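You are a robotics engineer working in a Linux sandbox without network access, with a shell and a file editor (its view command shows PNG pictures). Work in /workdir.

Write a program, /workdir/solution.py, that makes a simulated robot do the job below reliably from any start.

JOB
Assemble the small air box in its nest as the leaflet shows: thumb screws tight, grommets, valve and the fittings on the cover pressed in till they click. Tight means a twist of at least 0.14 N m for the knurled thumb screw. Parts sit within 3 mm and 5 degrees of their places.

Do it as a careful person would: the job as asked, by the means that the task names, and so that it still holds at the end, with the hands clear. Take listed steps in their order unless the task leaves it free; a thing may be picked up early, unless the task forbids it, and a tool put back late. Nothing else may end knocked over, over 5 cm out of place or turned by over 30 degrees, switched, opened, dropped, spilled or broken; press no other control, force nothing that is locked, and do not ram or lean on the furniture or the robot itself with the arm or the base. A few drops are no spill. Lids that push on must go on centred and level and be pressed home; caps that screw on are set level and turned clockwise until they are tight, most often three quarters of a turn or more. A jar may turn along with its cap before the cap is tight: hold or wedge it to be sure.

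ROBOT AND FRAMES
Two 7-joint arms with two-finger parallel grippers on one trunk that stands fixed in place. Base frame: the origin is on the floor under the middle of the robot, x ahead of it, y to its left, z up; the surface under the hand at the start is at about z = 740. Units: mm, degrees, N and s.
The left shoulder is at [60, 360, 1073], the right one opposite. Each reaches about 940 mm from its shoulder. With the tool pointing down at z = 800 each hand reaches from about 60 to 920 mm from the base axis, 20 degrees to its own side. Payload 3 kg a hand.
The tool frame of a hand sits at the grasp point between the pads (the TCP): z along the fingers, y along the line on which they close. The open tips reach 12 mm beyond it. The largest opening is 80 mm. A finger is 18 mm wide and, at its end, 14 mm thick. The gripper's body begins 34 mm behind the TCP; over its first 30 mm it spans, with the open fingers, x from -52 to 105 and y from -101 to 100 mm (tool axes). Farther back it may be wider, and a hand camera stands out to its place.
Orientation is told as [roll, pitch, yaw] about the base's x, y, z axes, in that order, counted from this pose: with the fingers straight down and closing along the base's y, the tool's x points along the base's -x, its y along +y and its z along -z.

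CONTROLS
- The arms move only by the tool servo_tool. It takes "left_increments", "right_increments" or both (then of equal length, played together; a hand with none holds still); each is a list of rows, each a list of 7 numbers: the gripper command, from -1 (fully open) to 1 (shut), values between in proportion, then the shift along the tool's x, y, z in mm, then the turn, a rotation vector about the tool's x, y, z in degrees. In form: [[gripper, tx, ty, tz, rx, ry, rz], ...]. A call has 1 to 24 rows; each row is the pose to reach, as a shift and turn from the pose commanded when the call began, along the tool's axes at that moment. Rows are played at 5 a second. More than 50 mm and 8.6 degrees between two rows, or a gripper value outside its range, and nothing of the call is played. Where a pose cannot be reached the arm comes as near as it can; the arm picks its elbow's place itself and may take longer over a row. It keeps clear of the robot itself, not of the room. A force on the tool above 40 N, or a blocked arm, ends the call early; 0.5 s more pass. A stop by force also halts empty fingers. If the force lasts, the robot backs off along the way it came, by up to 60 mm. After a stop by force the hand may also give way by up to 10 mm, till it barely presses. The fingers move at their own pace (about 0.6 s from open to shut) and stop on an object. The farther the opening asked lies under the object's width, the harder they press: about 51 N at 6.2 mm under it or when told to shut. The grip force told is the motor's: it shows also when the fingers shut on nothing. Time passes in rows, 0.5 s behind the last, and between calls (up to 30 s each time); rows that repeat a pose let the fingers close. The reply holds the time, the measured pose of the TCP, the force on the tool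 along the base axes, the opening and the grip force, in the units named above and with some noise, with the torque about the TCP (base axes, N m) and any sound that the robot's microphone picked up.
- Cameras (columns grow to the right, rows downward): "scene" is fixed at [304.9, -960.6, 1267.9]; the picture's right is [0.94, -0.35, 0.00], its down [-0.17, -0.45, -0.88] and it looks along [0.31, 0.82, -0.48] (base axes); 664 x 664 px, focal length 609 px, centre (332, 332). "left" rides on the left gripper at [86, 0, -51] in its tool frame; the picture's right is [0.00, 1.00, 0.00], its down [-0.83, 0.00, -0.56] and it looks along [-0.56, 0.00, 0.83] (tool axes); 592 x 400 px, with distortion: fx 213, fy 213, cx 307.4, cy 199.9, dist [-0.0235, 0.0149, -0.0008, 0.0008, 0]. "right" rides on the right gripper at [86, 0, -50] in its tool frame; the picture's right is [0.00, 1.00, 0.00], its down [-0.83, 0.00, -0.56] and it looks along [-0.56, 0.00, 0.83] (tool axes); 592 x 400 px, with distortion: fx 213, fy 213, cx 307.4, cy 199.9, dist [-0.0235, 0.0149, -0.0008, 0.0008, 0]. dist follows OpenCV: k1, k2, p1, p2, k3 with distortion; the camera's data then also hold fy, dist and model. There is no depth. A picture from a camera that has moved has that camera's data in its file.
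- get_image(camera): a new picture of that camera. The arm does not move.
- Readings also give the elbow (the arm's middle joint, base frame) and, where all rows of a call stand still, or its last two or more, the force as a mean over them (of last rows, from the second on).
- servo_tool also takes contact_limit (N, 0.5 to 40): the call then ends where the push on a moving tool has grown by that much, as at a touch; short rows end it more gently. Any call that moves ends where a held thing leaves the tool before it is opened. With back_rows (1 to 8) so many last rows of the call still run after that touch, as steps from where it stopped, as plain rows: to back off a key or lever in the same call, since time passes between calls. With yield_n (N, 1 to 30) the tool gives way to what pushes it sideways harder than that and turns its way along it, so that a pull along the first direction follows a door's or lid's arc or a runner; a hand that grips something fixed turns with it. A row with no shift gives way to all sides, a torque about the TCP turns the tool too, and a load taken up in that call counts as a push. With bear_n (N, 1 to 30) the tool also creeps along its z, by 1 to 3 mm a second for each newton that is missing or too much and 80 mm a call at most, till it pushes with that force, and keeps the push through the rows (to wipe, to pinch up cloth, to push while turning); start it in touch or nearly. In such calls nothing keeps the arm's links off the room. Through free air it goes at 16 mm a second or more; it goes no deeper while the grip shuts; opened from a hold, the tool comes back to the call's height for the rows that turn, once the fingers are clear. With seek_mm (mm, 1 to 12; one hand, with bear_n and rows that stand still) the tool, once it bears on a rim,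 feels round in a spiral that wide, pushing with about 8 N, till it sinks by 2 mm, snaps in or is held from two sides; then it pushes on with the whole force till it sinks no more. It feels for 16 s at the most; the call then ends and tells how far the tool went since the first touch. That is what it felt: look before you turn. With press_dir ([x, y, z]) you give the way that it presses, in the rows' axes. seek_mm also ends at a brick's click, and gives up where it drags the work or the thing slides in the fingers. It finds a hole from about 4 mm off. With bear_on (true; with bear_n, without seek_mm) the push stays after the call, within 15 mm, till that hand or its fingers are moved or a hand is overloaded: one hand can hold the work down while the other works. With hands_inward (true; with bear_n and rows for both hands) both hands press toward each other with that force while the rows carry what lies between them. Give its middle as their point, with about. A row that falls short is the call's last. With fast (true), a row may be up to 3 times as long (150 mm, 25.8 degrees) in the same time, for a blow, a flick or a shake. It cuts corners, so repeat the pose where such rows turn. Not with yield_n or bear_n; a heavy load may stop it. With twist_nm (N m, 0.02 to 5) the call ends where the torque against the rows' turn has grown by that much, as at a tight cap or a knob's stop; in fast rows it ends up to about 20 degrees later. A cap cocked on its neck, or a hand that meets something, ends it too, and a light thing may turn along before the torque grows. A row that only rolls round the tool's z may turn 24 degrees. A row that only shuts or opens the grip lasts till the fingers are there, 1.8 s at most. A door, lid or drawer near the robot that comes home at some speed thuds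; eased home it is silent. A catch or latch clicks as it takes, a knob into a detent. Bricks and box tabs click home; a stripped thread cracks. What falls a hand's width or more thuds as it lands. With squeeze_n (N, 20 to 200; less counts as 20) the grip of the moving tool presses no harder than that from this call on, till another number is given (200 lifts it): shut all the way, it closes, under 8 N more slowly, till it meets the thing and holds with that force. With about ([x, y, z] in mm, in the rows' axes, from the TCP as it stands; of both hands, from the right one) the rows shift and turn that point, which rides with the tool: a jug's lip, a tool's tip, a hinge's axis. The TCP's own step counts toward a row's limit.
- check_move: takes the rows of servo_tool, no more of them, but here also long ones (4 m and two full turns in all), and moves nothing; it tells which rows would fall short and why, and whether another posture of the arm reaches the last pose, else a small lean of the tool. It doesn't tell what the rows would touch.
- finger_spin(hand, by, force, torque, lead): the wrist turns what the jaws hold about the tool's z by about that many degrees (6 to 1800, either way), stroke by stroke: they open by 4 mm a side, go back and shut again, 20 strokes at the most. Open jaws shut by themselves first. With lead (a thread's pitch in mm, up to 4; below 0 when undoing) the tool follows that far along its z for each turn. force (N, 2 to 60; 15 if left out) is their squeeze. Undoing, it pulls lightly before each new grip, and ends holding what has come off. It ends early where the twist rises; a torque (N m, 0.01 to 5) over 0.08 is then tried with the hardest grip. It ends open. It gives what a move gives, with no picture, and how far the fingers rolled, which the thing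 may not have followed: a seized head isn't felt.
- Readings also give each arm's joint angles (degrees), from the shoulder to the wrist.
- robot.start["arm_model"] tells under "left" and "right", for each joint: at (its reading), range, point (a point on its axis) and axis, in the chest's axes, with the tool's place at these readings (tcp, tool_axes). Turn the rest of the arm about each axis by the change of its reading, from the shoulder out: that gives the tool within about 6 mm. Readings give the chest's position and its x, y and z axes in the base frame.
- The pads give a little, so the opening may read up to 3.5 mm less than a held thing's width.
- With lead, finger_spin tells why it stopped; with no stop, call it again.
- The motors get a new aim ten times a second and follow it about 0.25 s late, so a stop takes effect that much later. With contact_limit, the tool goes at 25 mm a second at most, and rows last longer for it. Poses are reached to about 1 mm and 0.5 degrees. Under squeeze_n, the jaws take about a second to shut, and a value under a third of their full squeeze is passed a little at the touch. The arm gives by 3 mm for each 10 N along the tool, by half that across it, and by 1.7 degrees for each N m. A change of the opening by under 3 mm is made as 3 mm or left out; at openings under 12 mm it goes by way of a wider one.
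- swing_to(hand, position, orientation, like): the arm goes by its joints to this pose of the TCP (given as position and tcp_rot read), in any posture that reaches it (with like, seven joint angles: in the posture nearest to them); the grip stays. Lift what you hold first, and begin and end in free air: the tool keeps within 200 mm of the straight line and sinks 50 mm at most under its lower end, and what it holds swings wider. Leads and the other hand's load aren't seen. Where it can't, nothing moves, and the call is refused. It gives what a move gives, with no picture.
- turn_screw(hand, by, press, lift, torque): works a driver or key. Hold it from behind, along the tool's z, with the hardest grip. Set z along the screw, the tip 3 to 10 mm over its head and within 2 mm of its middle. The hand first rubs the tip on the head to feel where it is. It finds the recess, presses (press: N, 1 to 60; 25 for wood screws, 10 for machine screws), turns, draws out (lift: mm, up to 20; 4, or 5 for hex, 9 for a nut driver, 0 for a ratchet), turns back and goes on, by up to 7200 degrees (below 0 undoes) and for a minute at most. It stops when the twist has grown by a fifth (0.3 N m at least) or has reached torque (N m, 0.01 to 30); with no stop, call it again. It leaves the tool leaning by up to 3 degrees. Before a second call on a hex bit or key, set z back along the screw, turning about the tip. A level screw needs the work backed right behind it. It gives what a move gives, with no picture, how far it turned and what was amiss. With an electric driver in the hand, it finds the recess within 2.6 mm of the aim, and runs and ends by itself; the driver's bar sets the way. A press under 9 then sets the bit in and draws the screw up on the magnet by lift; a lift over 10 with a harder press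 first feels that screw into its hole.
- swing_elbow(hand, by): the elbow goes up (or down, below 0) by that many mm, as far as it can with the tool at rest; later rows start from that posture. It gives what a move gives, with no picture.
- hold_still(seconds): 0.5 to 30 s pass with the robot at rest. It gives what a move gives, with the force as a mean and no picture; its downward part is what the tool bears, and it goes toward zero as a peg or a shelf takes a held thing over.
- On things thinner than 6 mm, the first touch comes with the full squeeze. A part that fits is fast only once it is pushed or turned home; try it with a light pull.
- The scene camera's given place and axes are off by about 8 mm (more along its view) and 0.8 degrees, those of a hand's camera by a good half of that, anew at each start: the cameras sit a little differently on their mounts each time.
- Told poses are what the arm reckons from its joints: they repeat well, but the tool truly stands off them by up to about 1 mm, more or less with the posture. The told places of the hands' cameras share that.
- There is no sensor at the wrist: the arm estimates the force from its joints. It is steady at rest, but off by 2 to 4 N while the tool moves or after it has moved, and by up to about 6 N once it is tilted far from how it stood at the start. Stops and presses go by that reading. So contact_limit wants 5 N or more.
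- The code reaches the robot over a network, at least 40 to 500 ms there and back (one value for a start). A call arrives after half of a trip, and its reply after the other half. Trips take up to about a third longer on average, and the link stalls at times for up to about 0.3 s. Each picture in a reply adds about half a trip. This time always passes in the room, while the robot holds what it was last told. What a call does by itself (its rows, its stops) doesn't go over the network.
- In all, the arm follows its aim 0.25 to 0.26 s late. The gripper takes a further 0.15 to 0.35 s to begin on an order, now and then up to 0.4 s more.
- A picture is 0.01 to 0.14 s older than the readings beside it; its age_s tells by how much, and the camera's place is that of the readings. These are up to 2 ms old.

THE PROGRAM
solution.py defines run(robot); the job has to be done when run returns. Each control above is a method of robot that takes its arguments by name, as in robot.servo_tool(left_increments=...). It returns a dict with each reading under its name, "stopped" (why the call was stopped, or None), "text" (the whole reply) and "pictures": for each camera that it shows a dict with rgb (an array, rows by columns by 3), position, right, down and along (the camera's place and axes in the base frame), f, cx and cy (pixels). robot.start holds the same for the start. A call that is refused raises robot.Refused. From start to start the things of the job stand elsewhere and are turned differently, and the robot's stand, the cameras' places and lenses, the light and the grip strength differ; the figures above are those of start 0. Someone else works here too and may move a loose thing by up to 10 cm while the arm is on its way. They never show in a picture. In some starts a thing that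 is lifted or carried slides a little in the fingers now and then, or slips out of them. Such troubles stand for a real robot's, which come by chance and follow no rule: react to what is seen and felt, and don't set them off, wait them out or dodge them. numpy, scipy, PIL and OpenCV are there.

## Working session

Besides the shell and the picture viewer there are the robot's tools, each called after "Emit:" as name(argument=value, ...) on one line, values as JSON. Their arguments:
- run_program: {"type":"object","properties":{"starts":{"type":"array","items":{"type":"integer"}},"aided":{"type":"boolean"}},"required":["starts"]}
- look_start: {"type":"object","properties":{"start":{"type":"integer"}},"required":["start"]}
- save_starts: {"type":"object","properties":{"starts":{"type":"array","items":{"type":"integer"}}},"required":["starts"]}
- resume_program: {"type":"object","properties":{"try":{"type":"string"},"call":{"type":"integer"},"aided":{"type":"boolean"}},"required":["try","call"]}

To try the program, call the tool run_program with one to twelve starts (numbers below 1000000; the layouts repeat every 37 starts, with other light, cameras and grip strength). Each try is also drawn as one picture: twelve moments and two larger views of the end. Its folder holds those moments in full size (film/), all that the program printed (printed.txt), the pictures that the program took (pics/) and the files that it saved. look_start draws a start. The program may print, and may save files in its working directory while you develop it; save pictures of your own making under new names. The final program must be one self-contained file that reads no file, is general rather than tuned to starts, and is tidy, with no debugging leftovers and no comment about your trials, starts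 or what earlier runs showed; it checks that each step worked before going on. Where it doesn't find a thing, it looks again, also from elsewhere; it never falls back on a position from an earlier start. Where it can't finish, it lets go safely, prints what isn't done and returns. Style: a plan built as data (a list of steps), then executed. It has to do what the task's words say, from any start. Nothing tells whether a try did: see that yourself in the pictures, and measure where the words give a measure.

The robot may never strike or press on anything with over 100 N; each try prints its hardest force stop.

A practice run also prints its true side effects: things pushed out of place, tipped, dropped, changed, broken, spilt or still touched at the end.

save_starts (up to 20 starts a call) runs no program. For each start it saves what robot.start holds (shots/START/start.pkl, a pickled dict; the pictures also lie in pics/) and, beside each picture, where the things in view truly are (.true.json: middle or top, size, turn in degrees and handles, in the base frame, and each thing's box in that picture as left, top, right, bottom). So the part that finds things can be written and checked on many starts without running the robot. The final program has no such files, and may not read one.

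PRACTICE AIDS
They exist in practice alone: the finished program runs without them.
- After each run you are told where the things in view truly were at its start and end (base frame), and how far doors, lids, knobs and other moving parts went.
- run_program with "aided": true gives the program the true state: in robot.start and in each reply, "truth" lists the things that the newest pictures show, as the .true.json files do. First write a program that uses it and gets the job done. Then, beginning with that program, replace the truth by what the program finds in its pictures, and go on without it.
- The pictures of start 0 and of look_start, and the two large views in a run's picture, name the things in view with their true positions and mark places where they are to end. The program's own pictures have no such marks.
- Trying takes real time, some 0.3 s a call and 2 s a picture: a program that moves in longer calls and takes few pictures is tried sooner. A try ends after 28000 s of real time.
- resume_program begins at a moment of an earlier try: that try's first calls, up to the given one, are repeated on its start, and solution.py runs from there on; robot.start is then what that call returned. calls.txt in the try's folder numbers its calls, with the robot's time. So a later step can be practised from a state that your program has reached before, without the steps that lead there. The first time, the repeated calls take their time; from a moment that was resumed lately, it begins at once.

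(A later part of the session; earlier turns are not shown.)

```bash
cd /workdir; cat src/70_job.py | head -420
```

```text
# -------------------------------------------------------------------- the job

@dataclass(frozen=True, eq=False)
class Seat:
    """Where a part goes, in the frame of its base. Heights count from there."""
    kind: str
    base: str
    pose: np.ndarray
    entry: float            # the height at which the part meets the rim of its place
    let_go: float           # the height at which the jaws may open
    push: float = 0         # the force with which it is pushed home
    rest: float = 0         # for parts that click in: the height at which they lie before that

    def lines_up(self, other):
        return self.base == other.base and np.allclose(self.pose[:2, 3], other.pose[:2, 3])


def ring(radius, *angles):
    return [radius * turn(Z, a + b) @ X for a in angles for b in (0, 180)]


SCREW_HEAD = 21.3
# The offsets from its aim at which a part is tried in its place, in rounds with a new look before each.
PECKS = ([0 * X] + ring(1.1, 0, 60, 120), [0 * X] + ring(1.9, 30, 90, 150), ring(0.7, 90) + ring(2.2, 0, 60, 120))


class Job(Bench):
    """Picks parts up and fits them."""

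    def __init__(self, robot, wanted):
        super().__init__(robot, wanted)
        self.done, self.pressed, self.tries, self.random = set(), set(), Counter(), np.random.default_rng(0)
        self.sore, self.faults = [], Counter()      # tool poses that have failed, and how often each seat or thing has

    def seated(self, seat, above=0.0):
        return Thing(seat.kind, SHAPES[seat.kind], raised(self.the(seat.base).pose @ seat.pose, above))

    def target(self, seat, arms, choice=None, thing=None):
        end = site(self.seated(seat, seat.let_go), arms, self.relief(thing), self.sore, choice)
        end.seat = seat
        return end

    def table_sites(self, kind, arms, choice=None, as_it_is=None):
        """Sites on the bare table where a part can be set down."""
        (x, y), relief = self.the("housing").pose[:2, 3], self.relief()
        box, rounds = ((x - 240, x + 200, y - 600, y + 600), 2) if HANDLING[kind].large else ((x - 200, x + 100, y - 450, y + 450), 1)
        return [site(thing, arms, relief, self.sore, choice, HANDLING[kind].rights, price)
                for spot in free_spots(kind, self.arms, relief, box, rounds)
                for thing, price in resting(kind, spot, as_it_is) if relief.at(thing.skin, 10).max() == TABLE]

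    def stops(self, kind):
        """Pairs of sites for setting a part down and taking it up again: on the table, or in a free hole of the trays."""
        relief = self.relief()
        stops = [(down, site(down.thing, self.arms, relief, self.sore)) for down in self.table_sites(kind, self.arms)]
        for hole, yaw in itertools.product(HANDLING[kind].holes, range(0, 360, 30)):
            seat = Seat(kind, "nest", flat(*hole, yaw), 8, 2)
            thing = self.seated(seat)
            if relief.at(thing.middle, 26) < thing.pose[2, 3] + seat.entry + 3 and not self.the("nest").shape.blocks(
                    place(seat.pose, thing.shape.skin), 1).any():
                stop = site(thing, self.arms, relief, self.sore)
                stop.seat = seat
                stops.append((stop, stop))
        return stops

    def way(self, thing, seat, toll=2.0):
        """The moves that take a part to its seat. Without a seat, or from a tight spot, the one that takes it into the open."""
        rolls = HANDLING[thing.kind].rolls if thing.pose[2, 3] < TABLE + 1.2 and tilt(thing.pose) < 8 else (0,)
        start, lying = [site(thing, self.arms, self.relief(), self.sore, rolls=rolls)], thing.pose[:3, :3]
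        ends = [self.target(seat, self.arms, None, thing)] if seat else self.table_sites(thing.kind, self.arms)
        way = cheapest_way(start, ends)
        if seat and not (way and way[0].price < 3 + toll):
            way = cheapest_way(start, ends, self.stops(thing.kind), toll)
        if tilt(thing.pose) > 150 and thing.kind in ("bush", "screw"):      # it stands on its head, and is let go so that it topples
            lying = turn(X, 118)
            way = way or cheapest_way(start, self.table_sites(thing.kind, self.arms, None, lying))
        effort = way[0].effort if way else np.inf
        if effort > 5.5 and thing.shape.radius < 50:
            tight = pinch(thing, self.arms, self.relief(thing), self.sore, self.random)
            if tight.prices.min() + 2.5 < effort:
                return cheapest_way([tight], self.table_sites(thing.kind, self.arms, tight.grasps, lying)) or way
        return way

    def choose(self, seat):
        """The part that is easiest to take to a seat, and an arm for it."""
        def price(move):
            thing = move.start.thing
            return min(move.price, move.start.prices.min() + 6, 99) - 3 * thing.score + 5 * self.caged(thing)

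        relief, end = self.relief(), self.target(seat, self.arms)
        move = min((Move(site(thing, self.arms, relief, self.sore), end) for thing in self.loose(seat.kind)), key=price)
        return move.start.thing, self.arms[move.arm] if move.price < np.inf else self.nearer_arm(move.start.thing.middle)

    def find(self, seat):
        """The part for a seat, seen from close by. One in doubt is taken only if the whole bench shows no better."""
        for _ in range(2):
            for _ in itertools.chain([None], self.search(seat.kind)):
                while self.loose(seat.kind):
                    thing, arm = self.choose(seat)
                    if self.examine(arm, thing) and not self.uncage(thing):
                        return thing
            self.refuted.clear()
            self.obscure.add(seat.kind)
        raise DeadEnd(f"no {seat.kind} is to be seen")

    @staticmethod
    def grip(arm, kind, width):
        """Closes the jaws on a part, on a hard one by stages so as not to jolt it. False if it isn't about that wide."""
        handling = HANDLING[kind]
        if handling.soft:
            return arm.squash(width)
        for opening in (width + 3.2, width - 0.2):
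            if 12 < opening < arm.asked - 3:
                arm.jaws(opening, squeeze_n=handling.squeeze)
        arm.jaws(0, squeeze_n=handling.squeeze)
        return arm.grip_force > 3.5 and width - 4.5 < arm.opening < width + 2.5

    def take(self, move):
        """Grips a part and lifts it."""
        arm, thing = self.arms[move.arm], move.start.thing
        self.travel(arm, raised(move.take, 35), move.opening)
        seen = fit(thing, [arm.look()], self.beside(thing), (5, 3, 2, 1.5), SLIDING, thing)
        self.sore.append(move.take)
        if seen.score < 0.15:
            self.faults[thing] += 1
            if self.faults[thing] > 1:
                self.refute(thing)
            raise Setback(f"the {thing.kind} is not where it was")
        tool = shifted(move.take, 0.75 * (seen.middle - thing.middle))
        arm.settle(raised(tool, 28))
        if arm.feel(tool) > 2:
            raise Setback(f"the hand met something on its way to the {thing.kind}")
        as_planned = self.grip(arm, thing.kind, move.width)
        if not (as_planned or move.start.pinched and arm.opening > 3 and arm.grip_force > 3.5):
            arm.jaws(move.opening)
            raise Setback(f"the jaws did not close on the {thing.kind} as planned")
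        self.things.remove(thing)
        arm.held = thing.at(shifted(inverse(move.grasp), (tool - arm.pose)[2, 3] * arm.pose[2, :3]))
        arm.width, arm.gripped = move.width if as_planned else arm.opening + 1, arm.opening
        self.heard -= CLICKS
        arm.move(raised(arm.pose, 35), speed=70)
        self.check_load(arm, arm.look())
        self.sore.pop()
        return arm

    def check_load(self, arm, view):
        """Measures how the held part lies between the jaws."""
        held = arm.held
        slides = [held.pose] + [shifted(held.pose, d * way) for d in (-3, 3, 7) for way in (Z, -arm.pose[2, :3])] \
            + [twisted(held.pose, turn(Y, a), 7 * Z) for a in (-14, 14)]
        squashes = [1] + [(arm.opening + 1) / arm.width] * bool(8 < arm.opening < arm.width - 2.5)
        fits = [fit(held.at(T), [view.from_tool(squash)], (), (4, 3, 2, 1.5), IN_JAWS, held.at(T))
                for T in slides for squash in squashes]
        best = max(fits, key=lambda t: t.score * (1.2 if t in fits[:len(squashes)] else 1))
        if not arm.holding or arm.gripped < 3 and best.score < 0.2:
            raise Lost(f"the {held.kind} is not in the hand")
        arm.held = best if best.score > 0.2 else held

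    @staticmethod
    def grasp(arm):
        """The choice of grasps of a loaded hand: the one it has, and dearer ones close to it for borderline cases."""
        near = [np.eye(4)] + [twisted(frame(-1.2 * Z), turn(Y, lean), 8 * Z) for lean in (0, -4, 4)]
        return inverse(arm.held.pose) @ near, np.full(4, arm.width), np.array([0, 12, 13, 13])

    def release(self, arm, opening):
        thing, arm.held = arm.held.at(arm.pose @ arm.held.pose), None
        self.things.append(thing)
        arm.jaws(opening)
        arm.move(raised(arm.pose, 25), speed=70)
        return thing

    def set_down(self, arm, end=None):
        """Sets the held part on the table: at a planned site if that will do, else at the easiest."""
        kind, choice = arm.held.kind, self.grasp(arm)
        sites = [site(end.thing, [arm], self.relief(), self.sore, choice, HANDLING[kind].rights)] if end else []
        if not sites or sites[0].prices.min() > 8:
            sites += self.table_sites(kind, [arm], choice, (arm.pose @ arm.held.pose)[:3, :3])
        best = min((Move(s, s) for s in sites), key=lambda move: move.price, default=None)
        if not best or best.price == np.inf:
            raise Setback(f"there is no place for the {kind}")
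        self.sore.append(best.give)
        self.travel(arm, raised(best.give, 14))
        arm.feel(raised(best.give, -2))
        self.sore.pop()
        return self.release(arm, best.opening)

    def insert(self, arm, seat, base=None):
        """Puts the held part into its place and lets it go. The base is looked at from there, unless it is given."""
        known, hover, hidden = self.the(seat.base), seat.entry + 14, bool(base)
        target = self.target(seat, [arm], self.grasp(arm))
        move = Move(target, target)
        if move.price == np.inf:
            raise Setback(f"the {seat.kind} can't be fitted with this grasp")
        base, home = base or known, inverse(known.pose) @ raised(move.give, -seat.let_go) @ inverse(move.grasp)
        shallow = seat.rest > seat.entry - 4        # its height doesn't tell whether it is in: that has to be felt for

        def tool(above, aside=0 * X):
            return shifted(base.pose @ home @ inverse(arm.held.pose), above * Z + turn(Z, heading(move.give)) @ aside)

        def high():
            return arm.pose[2, 3] - tool(0)[2, 3]

        def sinks(**options):
            touch = high()
            arm.bear(18, 4, **options)
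            return high() < min(touch - 1.5, seat.entry + 1)

        def goes_in(aside):
            arm.settle(tool(high(), aside))
            arm.feel(tool(seat.let_go - 1.5, aside), 6 if seat.kind in LARGE else 11)
            if high() < min(seat.let_go + 2, seat.entry - 2) or shallow and (sinks() or sinks(seek_mm=3)):
                if seat.kind == "screw":        # it draws the cover into line with the housing
                    off = ((self.the("housing").pose - known.pose) @ seat.pose)[:3, 3] * (1, 1, 0)
                    arm.settle(shifted(tool(high(), aside), off))
                    known.pose = shifted(known.pose, off)
                return True
            arm.move(raised(arm.pose, max(seat.entry + 3 - high(), 3)))
            return False

        self.travel(arm, tool(hover))
        for pecks in PECKS:
            for _ in range(3):
                view = arm.look()
                self.check_load(arm, view)
                base = base if hidden else self.sighted(known, [view])
                miss = gap(arm.pose, tool(hover))
                arm.settle(tool(hover))
                if miss[0] < 1.5 and miss[1] < 2:
                    break
            arm.feel(tool(seat.entry + 3))
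            if any(map(goes_in, [0 * X] if shallow else pecks)) and not (seat.kind == "screw" and self.has_slid(arm)):
                return self.release(arm, move.opening)
            arm.move(raised(arm.pose, hover - high()), speed=70)
        self.sore.append(tool(seat.let_go))
        raise Setback(f"the {seat.kind} does not go in")

    def has_slid(self, arm):
        """Whether the held part has given way between the jaws."""
        before = arm.held
        self.check_load(arm, arm.look())
        moved = gap(before.pose, arm.held.pose)[0] > 3.5 or angle(before.pose[:3, 2], arm.held.pose[:3, 2]) > 8
        return moved and arm.held.score > 0.35

    def locate(self, thing, seat):
        """Looks how a part lies on its base. False if it is off its seat."""
        arm = next((arm for arm in self.arms if not arm.parked), self.nearer_arm(thing.middle))
        views = self.look_round(arm, thing.skin[::len(thing.skin) // 30], (140, 180, 230), 3, self.relief(thing))
        base, seen = self.the(seat.base), fit(thing, views, self.beside(thing))
        if seen.score < 0.2:
            raise Setback(f"the {thing.kind} is not in its place")
        thing.pose = base.pose @ inverse(self.sighted(base, views).pose) @ seen.pose
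        if not self.lies_in(thing, seat):
            return False
        thing.pose = flat(*thing.pose[:2, 3], self.seated(seat).pose[2, 3], heading(thing.pose))
        return True

    def locate_base(self, seat):
        self.locate(*next((thing, its) for its, thing in self.fitted.items() if its.kind == seat.base))

    def lies_in(self, thing, seat):
        """Whether a part lies in a seat, if not yet pressed home."""
        symmetry, offset = HANDLING[seat.kind].symmetry, inverse(self.seated(seat).pose) @ thing.pose
        offset[2, 3] -= np.clip(offset[2, 3], 0, seat.rest)
        distance, turned = min((gap(flat(0, 0, 0, k * 360 / symmetry), offset) for k in range(symmetry)), key=lambda g: g[1])
        return distance < 2 and (tilt(offset) < 8 if symmetry > 2 else turned < (1.5 if thing.shape.radius > 50 else 4))

    def set_aside(self, thing):
        if self.examine(self.nearer_arm(thing.middle), thing):
            self.carry(thing, None)

    def riders(self, thing):
        """The small loose parts that lie within a thing's outline."""
        outline = cv2.convexHull(thing.skin[:, :2].astype("f4"))
        return [t for t in self.loose() if t.kind in SMALL and max(cv2.pointPolygonTest(outline, tuple(p[:2]), True) for p in t.skin[::5]) > 1]

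    def caged(self, thing):
        """Whether a part lies low in a cell of the grid, where the fingers can hardly get at it."""
        return tilt(thing.pose) > 15 and thing.skin[:, 2].min() < TABLE + 4 and any(thing in self.riders(t) for t in self.loose("grid"))

    def uncage(self, thing):
        """Frees a caged part by lifting the grid away. False if it isn't caged, or if that can't be done."""
        if not self.caged(thing) or self.faults["grid"] > 2 or not self.way(self.the("grid"), None):
            return False
        self.faults["grid"] += 1
        grid = self.the("grid")
        for rider in self.riders(grid):
            if not self.caged(rider):
                self.set_aside(rider)
        self.set_aside(grid)
        return True

    def clear_off(self, thing):
        for rider in self.riders(thing):
            self.set_aside(rider)

    def drag(self, thing):
        """Draws a part out of a tight spot, or into easier reach. False if there is no way to do so."""
        found = stroke(thing, self.arms, self.relief(thing), self.sore, self.random)
        if found:
            arm, tool, shift = found
            self.sore.append(tool)
            self.travel(arm, raised(tool, 14), 0)
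            if arm.feel(raised(tool, -3)) < 6:
                start = arm.pose
                arm.play(between(start, shifted(start, shift), 5), contact_limit=15)
                thing.pose = shifted(thing.pose, (arm.pose - start)[:3, 3] * (0.8, 0.8, 0))
            arm.move(raised(arm.pose, 25), speed=70)
            self.forget(thing)
            next(self.search(thing.kind))
        return bool(found)

    def make_room(self, thing):
        """Sets aside the nearest loose thing that may be in the way of the hand."""
        def distance(other):
            return np.linalg.norm(other.skin - thing.middle, axis=1).min()

        for other in sorted((t for t in self.loose() if t is not thing and distance(t) < 160), key=distance):
            if self.way(other, None):
                return self.set_aside(other)

    def carry(self, thing, seat):
        """Takes a part to its seat, by way of the table if one grasp won't do, and gives it as it lies then."""
        for toll in range(2, 14, 2):
            way = self.way(thing, seat, toll)
            failures = sum(np.linalg.norm(tool[:3, 3] - thing.middle) < 30 for tool in self.sore)
            if (not way or way[0].effort > 4 and failures % 3 == 2) and self.drag(thing):
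                raise Setback(f"the {thing.kind} had to be drawn into the open first")
            if not way:
                if seat:
                    self.make_room(thing)
                raise Setback(f"there was no way to grip the {thing.kind}")
            arm, end = self.arms[way[0].arm], way[0].end
            if seat and end.seat is seat:
                base = None
                if seat.kind in LARGE:      # it will hide its base, so that is looked at first
                    self.travel(arm, raised(way[0].give, 60), 80)
                    base = self.sighted(self.the(seat.base), [arm.look()])
                return self.insert(self.take(way[0]), seat, base)
            thing = self.insert(self.take(way[0]), end.seat) if end.seat else self.set_down(self.take(way[0]), end)
            if not self.examine(self.arms[way[len(way) > 1].arm], thing) and seat:
                raise Setback(f"the {thing.kind} is not where it was set down")
            if not seat:
                return thing
        raise Setback(f"the {thing.kind} does not come to lie as needed")

    def fit_part(self, seat):
        """Finds a part and puts it in its place. One that lies there already is left, unless that has been tried."""
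        thing = next((t for t in self.loose(seat.kind) if self.faults[seat] < 2 and self.lies_in(t, seat)), None)
        if not thing:
            self.clear_off(self.seated(seat))
            thing = self.find(seat)
            if thing.kind in LARGE:
                self.clear_off(thing)
            thing = self.carry(thing, seat)
        if thing.shape.radius > 50 and not self.locate(thing, seat):        # the others are checked in later steps
            raise Setback(f"the {seat.kind} does not lie true")
        self.fitted[seat] = thing

    def unfit(self, arm, seat, why):
        """Takes note that a part is not in its place after all, and that the one under it has to be checked."""
        self.faults[seat] += 1
        self.pressed.discard(seat)
        self.done -= {step for step in self.done if step.seat is seat
                      or step.action is Job.press and step.seat.lines_up(seat)}
        self.examine(arm, self.fitted.pop(seat))
        return Setback(why)

    def inspect(self, seat):
        """Looks whether a part is still in its seat."""
        thing, relief = self.fitted[seat], self.relief(self.fitted[seat])
        arm, top = self.nearer_arm(thing.middle), thing.skin[thing.skin[:, 2] > thing.skin[:, 2].max() - 7]
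        views = self.look_round(arm, top[::len(top) // 30], (125, 155, 195), 2, relief)
        seen = judged(fit(thing, views, self.beside(thing), (4, 3, 2, 1.5), LEVEL), views, self.beside(thing), relief)
        if seen.score < 0.12 or gap(seen.pose, thing.pose)[0] > 4:
            raise self.unfit(arm, seat, f"the {seat.kind} has left its place")

    def stance(self, tools, opening, thing):
        """The best arm and the best of some tool poses for working on a thing; no pose if there is no room."""
        relief, prices = self.relief(thing), []
        for arm in self.arms:
            postures, room = arm.chain.solve(np.concatenate([tools, [arm.pose]]))[0], arm.chain.leeway(tools)
            prices.append(abs(postures[:-1] - postures[-1]).max(1) / 300 + 3 * (arm is not self.nearer_arm(thing.middle))
                          + np.where(room > 0, 5 * (1 - room / 40).clip(0) ** 2, np.inf))
        prices += relief.crowding(tools, BODY, BODY_GRADES) + relief.crowding(tools, finger_points(opening), FINGER_GRADES) \
            + angle(tools[:, :3, 2], -Z) / 4
        arm, k = np.unravel_index(np.argmin(prices), prices.shape)
        return self.arms[arm], tools[k] if prices[arm, k] < np.inf else None

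    def press(self, seat):
        """Pushes a part home with the shut fingertips, harder and harder till it has clicked. A grommet may bear its bush."""
        upper = next((other for other in self.fitted if other.kind == "bush" and other.lines_up(seat)), seat)
        thing, home = self.fitted[upper], self.seated(upper)
        top = place(home.pose, (0, 0, thing.shape.skin[:, 2].max()))
        arm, tool = self.stance(fingertips(top, (0, -12, 12, -24, 24)), 0, thing)
        if tool is None or self.relief(thing).at(top) > top[2]:     # it was pressed before, and has since been built over
            return
        if seat in self.pressed:
            self.inspect(upper)
        self.travel(arm, raised(tool, seat.entry + 5), 0)
        high = arm.feel(raised(tool, -4)) - 4
        if -3 < high < seat.rest + 3:
            arm.bear(seat.push, 8)
            for pace in (1, 2.5, 4.5) if upper.rest else ():
                if not (self.heard & CLICKS or seat.rest > 3 and seat in self.pressed) or arm.pose[2, 3] - tool[2, 3] > 3:
                    arm.bear(15)
                    arm.play([raised(arm.pose, -depth) for depth in np.arange(pace, 16, pace)])
                    arm.bear(8)
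            high = arm.pose[2, 3] - tool[2, 3]
        arm.move(raised(tool, 25), speed=70)
        leeway = 3.5 if seat.rest and self.heard & CLICKS else 2.4
        self.heard -= CLICKS
        if abs(high) > leeway:
            raise self.unfit(arm, upper, f"the {upper.kind} does not sit as deep as it should")
        thing.pose = home.pose
        self.pressed.add(seat)

    def grip_screw(self, screw):
        """Closes the jaws on the head of a screw. Gives the arm, and whether they have it."""
        arm, head = self.stance(fingertips(place(screw.pose, (0, 0, 43.5 - TIP)), [0]), 32, screw)
        if head is None:
```

```bash
cd /workdir; sed -n 418,500p src/70_job.py; cat src/40_arm.py
```

```text
        """Closes the jaws on the head of a screw. Gives the arm, and whether they have it."""
        arm, head = self.stance(fingertips(place(screw.pose, (0, 0, 43.5 - TIP)), [0]), 32, screw)
        if head is None:
            raise Setback("there is no room for the hand at a screw")
        self.travel(arm, raised(head, 25), 32)
        nest = self.the("nest")     # aiming by the nest, the jaws draw the box to the middle of its play
        head = shifted(head, 0.7 * (place(self.sighted(nest, [arm.look()]).pose @ inverse(nest.pose), screw.middle) - screw.middle) * (1, 1, 0))
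        arm.settle(raised(head, 18))
        if arm.feel(head) < 3:
            arm.settle(head)
            if self.grip(arm, "screw", SCREW_HEAD):
                return arm, True
        arm.jaws(32)
        return arm, False

    def start_screw(self, seat):
        """Spins a screw half way in, so that the cover can still give to the others."""
        screw = self.fitted[seat]
        screw.pose = raised(self.the("housing").pose @ COVER.pose @ seat.pose, -0.5)
        arm, gripped = self.grip_screw(screw)
        if not gripped:
            raise self.unfit(arm, seat, "a screw does not stand in its hole")
        roll = arm.joints[6]
        arm.spin(900)
        arm.jaws(32)
        arm.roll_to(roll)
        screw.pose = raised(screw.pose, -2)

    def tighten(self, seat):
        """Spins a screw down onto the cover, and gives it a last turn with the hardest grip."""
        screw = self.fitted[seat]
        arm, gripped = self.grip_screw(screw)
        roll = arm.joints[6]
        if not (gripped and any(arm.spin(1800) for _ in range(4))):
            arm.jaws(32)
            arm.roll_to(roll)
            raise Setback("a screw does not draw down")
        screw.pose[2, 3] = self.seated(seat, -5.5).pose[2, 3]
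        for _ in range(6):
            arm.jaws(32)
            arm.roll_to(roll)
            self.grip(arm, "screw", SCREW_HEAD)
            arm.jaws(0, squeeze_n=200)
            arm.play([arm.pose @ flat(0, 0, 0, a) for a in range(3, 46, 3)], twist_nm=0.3)
            if "torque" in arm.trouble:
                arm.play([arm.pose @ flat(0, 0, 0, a) for a in range(3, 19, 3)])
                return arm.jaws(32)
        arm.jaws(32)
        raise Setback("a screw does not get tight")

    def hands_clear(self):
        for arm in self.arms:
            self.park(arm)

    def lay_down(self, arm):
        """Gets rid of a load: on a free spot if it can, else where the hand is."""
        for _ in range(3):
            try:
                arm.play(between(arm.pose, raised(arm.pose, 20), 14))
                self.check_load(arm, arm.look())
                return self.set_down(arm)
            except Setback as setback:
                if isinstance(setback, Lost) or not arm.held:
                    return
        arm.feel(raised(arm.pose, TABLE - arm.pose[2, 3]))
        self.release(arm, arm.opening + 12)

    def recover(self):
        """After a setback: hands up, and what they hold back on the table. What they have lost is looked for at once."""
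        for arm in self.arms:
            load = arm.held
            if load:
                self.lay_down(arm)
            if arm.pose[2, 3] < TABLE + 160:
                arm.play(between(arm.pose, raised(arm.pose, 30), 14))
            if arm.held:
                self.last_seen[load.kind], arm.held = place(arm.pose, load.middle), None
                self.refuted.clear()
                next(self.search(load.kind))

    def review(self):
        """Looks over the whole bench again."""
        self.take_stock(self.look_over(self.whole, 225, 40, self.arms), self.whole)

# ---------------------------------------------------------------------- arms

class Chain:
    """An arm with its elbow up. A posture is the forearm's bearing and dip and the three angles of the wrist."""

    def __init__(self, start, side):
        model = start["arm_model"][side]
        points, axes, tcp = (np.array(model[key]) for key in ("point", "axis", "tcp"))
        self.shoulder = start["chest position"] + points[1] @ start["chest axes"]
        self.upper, self.fore = np.linalg.norm(points[3] - points[[1, 4]], axis=1)
        self.crank = np.degrees(np.arcsin(np.linalg.norm(np.cross(unit(points[4] - points[3]), axes[4]))))
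        self.length, self.offset = abs((tcp - points[5]) @ axes[6]), np.linalg.norm(np.cross(tcp - points[5], axes[6]))
        self.side, self.sense = np.sign(self.shoulder[1]), np.sign(axes[6] @ model["tool_axes"][2])
        self.rolls = np.sort(self.sense * np.array(model["range"][6]))

    def solve(self, poses):
        """The postures for tool poses, and about how many degrees each is from a limit (below 0: out of reach)."""
        along = poses[:, :3, 2]
        hub = poses[:, :3, 3] - self.length * along - self.shoulder
        out = unit(hub * (1, 1, 0))
        for _ in range(10):
            wrist = hub - self.offset * out
            span, bearing = np.linalg.norm(wrist, axis=1), np.arctan2(wrist[:, 1], wrist[:, 0])
            corner = np.arccos(np.clip((span ** 2 + self.fore ** 2 - self.upper ** 2) / (2 * span * self.fore), -1, 1))
            dip = corner - np.arcsin(wrist[:, 2] / span) + np.radians(self.crank)
            forearm = np.c_[np.cos(dip) * np.cos(bearing), np.cos(dip) * np.sin(bearing), -np.sin(dip)]
            out = forearm + out * (self.offset * np.cos(dip) / np.hypot(wrist[:, 0], wrist[:, 1]))[:, None]
            out = unit(out - along * np.sum(out * along, 1, keepdims=True))
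        bearing, dip, hinge = np.degrees(bearing), np.degrees(dip), np.cross(out, along)[:, None]
        before, after = (hinge @ turn(Z, bearing) @ turn(Y, 90 + dip))[:, 0], (hinge @ poses[:, :3, :3])[:, 0]
        twist, bend, roll = np.degrees([np.arctan2(-before[:, 0], before[:, 1]),
                                        np.arctan2(np.sum(forearm * out, 1), np.sum(forearm * along, 1)),
                                        np.arctan2(after[:, 0], after[:, 1])])
        roll = (roll - self.rolls.mean() + 180) % 360 + self.rolls.mean() - 180
        room = np.min([roll - self.rolls[0] - 3, self.rolls[1] - 3 - roll, 130 - abs(twist), bend - abs(twist) / 9, 160 - bend,
                       (self.upper + self.fore - 2 - span) / 2, (span - 220) / 2,
                       (self.side * poses[:, 1, 3] + 300) / 4, (self.side * (hub + self.shoulder)[:, 1] + 190) / 4,
                       90 - 30 * np.linalg.norm(hub - self.offset * out - wrist, axis=1)], axis=0)
        return np.c_[bearing, dip, twist, bend, roll], room

    def leeway(self, poses):
        """The same measure for tool poses together with the way down to them."""
        (low, room), (high, above) = self.solve(poses), self.solve(raised(poses, 60))
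        return np.minimum(np.minimum(room, above), 45 - abs(low - high).max(1) / 2)

    def can_follow(self, poses):
        """Whether the arm gets from the first pose through the others, without flipping its wrist."""
        postures, room = self.solve(np.array(poses))
        return room[1:].min() > min(room[0], 0) - 2 and abs(np.diff(postures, axis=0)).max() < 60

    def sweep(self, A, B, via=(), step=45):
        """Poses from A (left out) to B by way of some points, with the wrist's joints turning evenly."""
        (a, b), corners = self.solve(np.array([A, B]))[0], np.array([A[:3, 3], *via, B[:3, 3]])
        marks = np.cumsum([0, *np.linalg.norm(np.diff(corners, axis=0), axis=1)])
        for count in itertools.count(int(marks[-1] / step) + 1):
            t = np.linspace(0, 1, count + 1)
            bearing, dip, twist, bend, roll = (a + (b - a) * t[:, None]).T
            R = turn(Z, bearing) @ turn(Y, 90 + dip) @ turn(Z, twist) @ turn(Y, bend) @ turn(Z, roll)
            if np.linalg.norm(rotvec(R[1:] @ np.swapaxes(R[:-1], 1, 2)), axis=1).max() < 8 and abs(b - a).max() < 10 * count:
                return list(frame(np.column_stack([np.interp(t * marks[-1], marks, c) for c in corners.T]), R)[1:])


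def between(A, B, mm=45.0, degrees=8.0):
    """Poses from A (left out) to B along the straight way."""
    distance, turned = gap(A, B)
    t = np.linspace(0, 1, int(np.ceil(max(distance / mm, turned / degrees, 1))) + 1)[1:, None]
    way = Rotation.from_rotvec(rotvec(A[:3, :3].T @ B[:3, :3]) * t, degrees=True).as_matrix()
    return list(frame(A[:3, 3] + (B[:3, 3] - A[:3, 3]) * t, A[:3, :3] @ way))


class Setback(Exception):
    """Something did not go as planned."""


class Lost(Setback):
    """A part is no longer in the hand."""


class DeadEnd(Setback):
    """Trying again would not help."""


CLICKS = {"snap", "click"}


class Arm:
    """An arm and its hand. What the hand holds is a thing whose pose is in the tool frame."""

    def __init__(self, robot, side, heard):
        self.robot, self.side, self.heard = robot, side, heard
        self.chain, self.rig = Chain(robot.start, side), Rig()
        self.held, self.width, self.gripped = None, 0.0, 0.0     # also how wide it is there, and the opening that held it
        self.home = frame((360, self.chain.side * 470, 1010), DOWN)
        self.read(robot.start)
        self.asked, self.first_joints = self.opening, self.joints

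    @property
    def pose(self):
        return shifted(self.told, self.rig.offset)

    @property
    def parked(self):
        return gap(self.pose, self.home)[0] < 20

    @property
    def holding(self):
        return self.grip_force > 2 and self.opening > self.gripped - 3

    def read(self, reply):
        rpy = Rotation.from_euler("xyz", reply[self.side + "_tcp_rot"], degrees=True)
        self.told = frame(reply[self.side + "_position"], rpy.as_matrix() @ DOWN)
        self.opening, self.grip_force, self.torque, self.elbow, self.joints = (
            reply[self.side + key] for key in ("_gripper_width", "_finger_force", "_ft_torque", "_elbow", "_joint angles"))
        self.trouble = reply.get("stopped") or next((key for key in reply if "out of reach" in key), "")
        self.heard |= {word for word in CLICKS | {"pop"} if word in str(reply.get("heard"))}
        self.reply = reply

    def rows(self, poses):
        steps = inverse(self.pose) @ np.array(poses)
        rows = np.c_[np.full(len(steps), 1 - self.asked / 40), steps[:, :3, 3], rotvec(steps[:, :3, :3])]
        return {self.side + "_increments": rows.tolist()}

    def play(self, poses, opening=None, **options):
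        """Runs through the poses. False if the arm was stopped or fell short."""
        self.asked = self.asked if opening is None else float(np.clip(opening, 0, 80))
        for first in range(0, len(poses), 24):
            self.read(self.robot.servo_tool(**self.rows(poses[first:first + 24]), **options))
            if self.trouble:
                return False
        return True

    def follow(self, poses, opening=None):
        """Runs through poses in free air and comes to rest at the last. It goes on if the load has only slid."""
        for _ in range(3):
            arrived = self.play(poses + poses[-1:], opening)
            if self.held and not self.holding:
                raise Lost(f"the {self.held.kind} has slipped from the hand")
            if arrived:
                return
            if "left the tool" not in self.trouble:
                break
            here = np.argmin([sum(gap(self.pose, pose)) for pose in poses])
            poses = between(self.pose, poses[here], 30) + poses[here + 1:]
        raise Setback(f"the {self.side} arm stopped: {self.trouble}")

    def move(self, pose, opening=None, speed=150.0):
        self.follow(between(self.pose, pose, speed / 5), opening)

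    def settle(self, pose):
        """Goes to a pose close by and takes out what the move leaves over."""
        for _ in range(3):
            if gap(self.pose, pose)[0] > 0.3:
                self.move(pose)

    def feel(self, pose, speed=11.0):
        """Goes slowly to a pose below, or till the hand touches something. Tells by how much it stays too high."""
        self.play(between(self.pose, pose, speed / 5) + [pose], contact_limit=6)
        return self.pose[2, 3] - pose[2, 3]

    def bear(self, force, rows=6, **options):
        """Pushes straight down with a force. The arm gives twice as much along the tool as across."""
        self.play([self.pose] * rows, bear_n=force, press_dir=unit(-self.pose[2, :3] * (1, 1, 2)).tolist(), **options)

    def spin(self, degrees):
        """Runs a screw in with the fingers. True if it has come to a stop."""
        self.read(self.robot.finger_spin(hand=self.side, by=degrees, force=15, torque=0.18, lead=0.8))
        self.asked = self.opening
        return "twist" in self.trouble

    def roll_to(self, reading):
        """Rolls the hand till its last joint is back at a reading."""
        rolls = np.linspace(0, self.chain.sense * (reading - self.joints[6]), int(abs(reading - self.joints[6]) / 16) + 2)
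        self.follow([self.pose @ flat(0, 0, 0, roll) for roll in rolls[1:]])

    def raise_elbow(self):
        """The elbow strays sideways over many moves. This brings it back up, with the tool at rest."""
        aside = turn(Z, self.chain.solve(self.pose[None])[0][0, 0]) @ Y
        for _ in range(2):
            if abs((self.elbow - self.chain.shoulder) @ aside) > 45:
                self.read(self.robot.swing_elbow(hand=self.side, by=300))

    def unwind(self):
        """Rises as far as it can, and swings home into the kind of posture that it began with."""
        for _ in range(int((self.home[2, 3] - self.pose[2, 3]) / 45)):
            self.play([raised(self.pose, 45)])
        self.read(self.robot.swing_to(hand=self.side, position=self.home[:3, 3].tolist(), orientation=[0, 0, 0],
                                      like=self.first_joints))

    def jaws(self, opening, **options):
        self.play([self.pose], opening, **options)

    def squash(self, width):
        """Closes the jaws on a soft part: enough to hold it, but not so far that it is squeezed out. True if that worked."""
        opening = 0.6 * width + 2.5
        for _ in range(3):
            calm = all([self.play([self.pose], opening, squeeze_n=30) for _ in range(2)]) and self.opening > 0.68 * width
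            if calm and self.grip_force > 3.8:
                return self.opening < width + 2.5
            opening += -1.2 if calm else 1.2
            self.jaws(width + 5)
        return False

    def look(self):
        picture = self.robot.get_image(camera=self.side)["pictures"][self.side]
        return View(picture, self.rig, self.told, self.opening)
```

```bash
cd /workdir; cat src/25_parts.py
```

```text
# --------------------------------------------------------------------- parts
# A part's z points up once it is fitted, and its origin is the middle of its underside.

SIGNS = (1, -1)
LUGS = [(70 * a, 77.1 * b) for a in SIGNS for b in SIGNS]
EARS = [(-118, -34), (118, -34), (118, 34)]
VALVE_BOSS, BUNG_BOSS, ELBOW_BOSS, SENSOR_BOSS, TUBE = (-55.9, -22.1), (-47.3, 27.6), (-57.6, -23.3), (-12.1, -18.1), (46, 0)


def walls(z0, z1, lx, ly, thick):
    """Four unseen walls inside a rectangle."""
    return [slab(z0, z1, lx - 6, thick, at=(0, s * (ly - thick) / 2), drawn=False) for s in SIGNS] \
        + [slab(z0, z1, thick, ly - 6, at=(s * (lx - thick) / 2, 0), drawn=False) for s in SIGNS]


def housing():
    pieces = [slab(7.7, 9.5, 178, 118, drawn=False), slab(59, 62, 195.7, 135.7, 11.8, solid=False), window(62, 174.5, 114.5, 7),
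              rod(9.5, 19.3, 19.3, at=VALVE_BOSS), bore(19.3, 10.9, at=VALVE_BOSS),
              rod(-121, -88, 34, T=ALONG_X, at=(-33, 24)),
              *walls(9.5, 59, 180, 120, 3), *walls(59, 62, 195.7, 135.7, 10.6)]
    for at in LUGS:
        pieces += [rod(45, 62.2, 17.5, at=at, sides=16), bore(62.2, 4.4, at=at, sides=16)]
    for x, y in EARS:
        pieces += [rod(21, 24.8, 29.8, at=(x, y)), bore(24.8, 15.5, at=(x, y)),
                   slab(21, 24.8, 28, 25, at=(np.sign(x) * 104, y), drawn=False),
                   slab(24.8, 36, 13, 25, at=(np.sign(x) * 96.5, y), drawn=False)]
    for x, s in itertools.product((-74, -21.2, -14.8, 30, 74), SIGNS):
        pieces.append(slab(9.5, 33.3, 2.7, 7, at=(x, s * 53.8)))
    return pieces


def cover():
    pieces = [slab(0, 7, 195.6, 135.6, 11.7), slab(7, 22.7, 180, 120, 11, taper=5), rod(22.7, 57.6, 44, at=TUBE),
              bore(57.6, 41.2, at=TUBE), slab(22.7, 31.7, 18.3, 24.1, 2, at=SENSOR_BOSS),
              window(31.7, 9.4, 13.5, deep=14, at=SENSOR_BOSS)]
    for at in LUGS:
        pieces += [rod(0, 10, 17.2, at=at, sides=16), bore(10, 6.1, at=at, sides=16)]
    for at in (BUNG_BOSS, ELBOW_BOSS):
        pieces += [rod(22.7, 31.5, 19, 16, at=at, sides=16), bore(31.5, 11.6, at=at, sides=16)]
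    return pieces


def grid():
    pieces = [slab(0, 8.6, 171.1, 111.1, 6.7, solid=False), window(8.6, 164.1, 104.1, 3), slab(0, 9, 164, 10.7),
              *walls(0, 8.6, 171.1, 111.1, 3.5)]
    for s in SIGNS:
        pieces += [slab(0, 8, 2.5, 104, at=(s * 27.9, 0)), slab(0, 6, 1.8, 104, at=(s * 57.6, 0))]
        pieces += [slab(0, 6, 54, 1.8, at=(s * 55, t * 27.8)) for t in SIGNS]
    return pieces


def nest():
    """The nest and the two trays that are screwed down behind it, in the housing's frame."""
    pieces = [slab(0, 7.7, 282, 150.2, 7, colour="steel"),
              *(slab(7.7, 22, 10, 20, at=at, drawn=False) for at in ((-96, -5), (96, 0))),
              *(slab(7.7, 24, 30, 10, at=np.sign(at) * (62, 65.5), drawn=False) for at in LUGS),
              slab(0, 19.3, 289.7, 95.9, 6, at=(0, 165.3), colour="blue"), slab(0, 12.3, 249.8, 95.7, 6, at=(290, 165.2), colour="blue"),
              window(12.3, 114.3, 3.6, deep=12, at=(231.8, 137.1)), window(12.3, 9.6, 13.6, deep=12, at=(198.2, 183.1)),
              bore(12.3, 13, at=(254, 185), sides=16)]
    for y, row in ((142.3, (15, 15, 15, 8.7, 8.7, 8.7)), (188.3, (11, 6.1, 6.1, 6.1, 6.1, 12.9))):
        pieces += [bore(19.3, d, at=(48 * k - 120, y), sides=16) for k, d in enumerate(row)]
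    return pieces


def leaflet():
    """The leaflet on its stand, with some of its printed lines."""
    def strip(y0, y1, z):
        return np.array([(210, y1, z), (-210, y1, z), (-210, y0, z), (210, y0, z)])

    sheet = frame((0, 0, 5.3), turn(X, 60))
    return [Piece(strip(-2.5, 200, 0), strip(149, 153, 262.5), drawn=False), window(0, 420, 297, at=(0, 148.5), T=sheet),
            window(0, 402, 87, at=(0, 51.5), T=sheet), window(0, 160.8, 87, at=(-40.2, 51.5), T=sheet)]


def room():
    """The back wall and the two cartons at it, in the housing's frame."""
    return [slab(0, 500, 1500, 20, at=(0, 447)), slab(0, 119, 142, 180, T=flat(610.3, 321.5, 0, 93.7), colour="card"),
            slab(0, 85, 130, 200, T=flat(-601.2, 330.8, 0, 83), colour="card")]


SHAPES = {
    "housing": Shape(housing(), 3),
    "nest": Shape(nest(), 4),
    "leaflet": Shape(leaflet(), 10),
    "room": Shape(room(), 25),
    "cover": Shape(cover(), 3),
    "grid": Shape(grid(), 3),
    "filter": Shape([slab(0, 19.9, 167.2, 106.2, 4, colour="paper"), slab(19.9, 22.7, 185.8, 125.7, 7.8, solid=False),
                     window(22.7, 161.8, 103.8, 3), *walls(19.9, 22.7, 185.8, 125.7, 11.5),
                     slab(19.9, 24.4, 110, 50, drawn=False), slab(22.7, 36, 50.9, 10.5)], 3),
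    "baffle": Shape([slab(0, 21.7, 2.5, 111.6), slab(14, 22, 11.8, 39.4)]
                    + [window(1.25, 7.6, 10.7, at=(-8.2, 15.9 * k - 39.75), T=flat(0, 0, 0, side) @ ALONG_X)
                       for k in range(6) for side in (0, 180)]),
    "grommet": Shape(lathe((10.1, 13), (18, 21.6)) + [bore(18, 9.1)]),
    "bush": Shape(lathe((17.1, 7.2), (25, 13.4)) + [bore(25, 5.4)]),
    "valve": Shape(lathe((8, 9.2), (18, 15.5)) + [bore(18, 8.5)]),
    "screw": Shape(lathe((16.2, 4.9), (32.6, 11), (43, 21.3))),
    "bung": Shape(lathe((8, 10.5), (10, 19), (21, 15.7))),
    "straightener": Shape(lathe((13.5, 39.2), (26, 11.9))),
    "cap": Shape(lathe((1.5, 55.1), (12, 51.1), (26.2, 41.3))),
    "elbow": Shape(lathe((8, 10.8), (10, 18.7), (27.5, 15.7), (30.5, 15.7, 10.7))
                   + [rod(0, 25.8, 10.6, T=ALONG_X, at=(-21.9, 0))]),
    "sensor": Shape([slab(0, 11.1, 12.6, 8.6), slab(11.1, 24.1, 26, 18.1), slab(14.5, 23.1, 14.1, 14.1, at=(20, 0), colour="blue")]),
}
```

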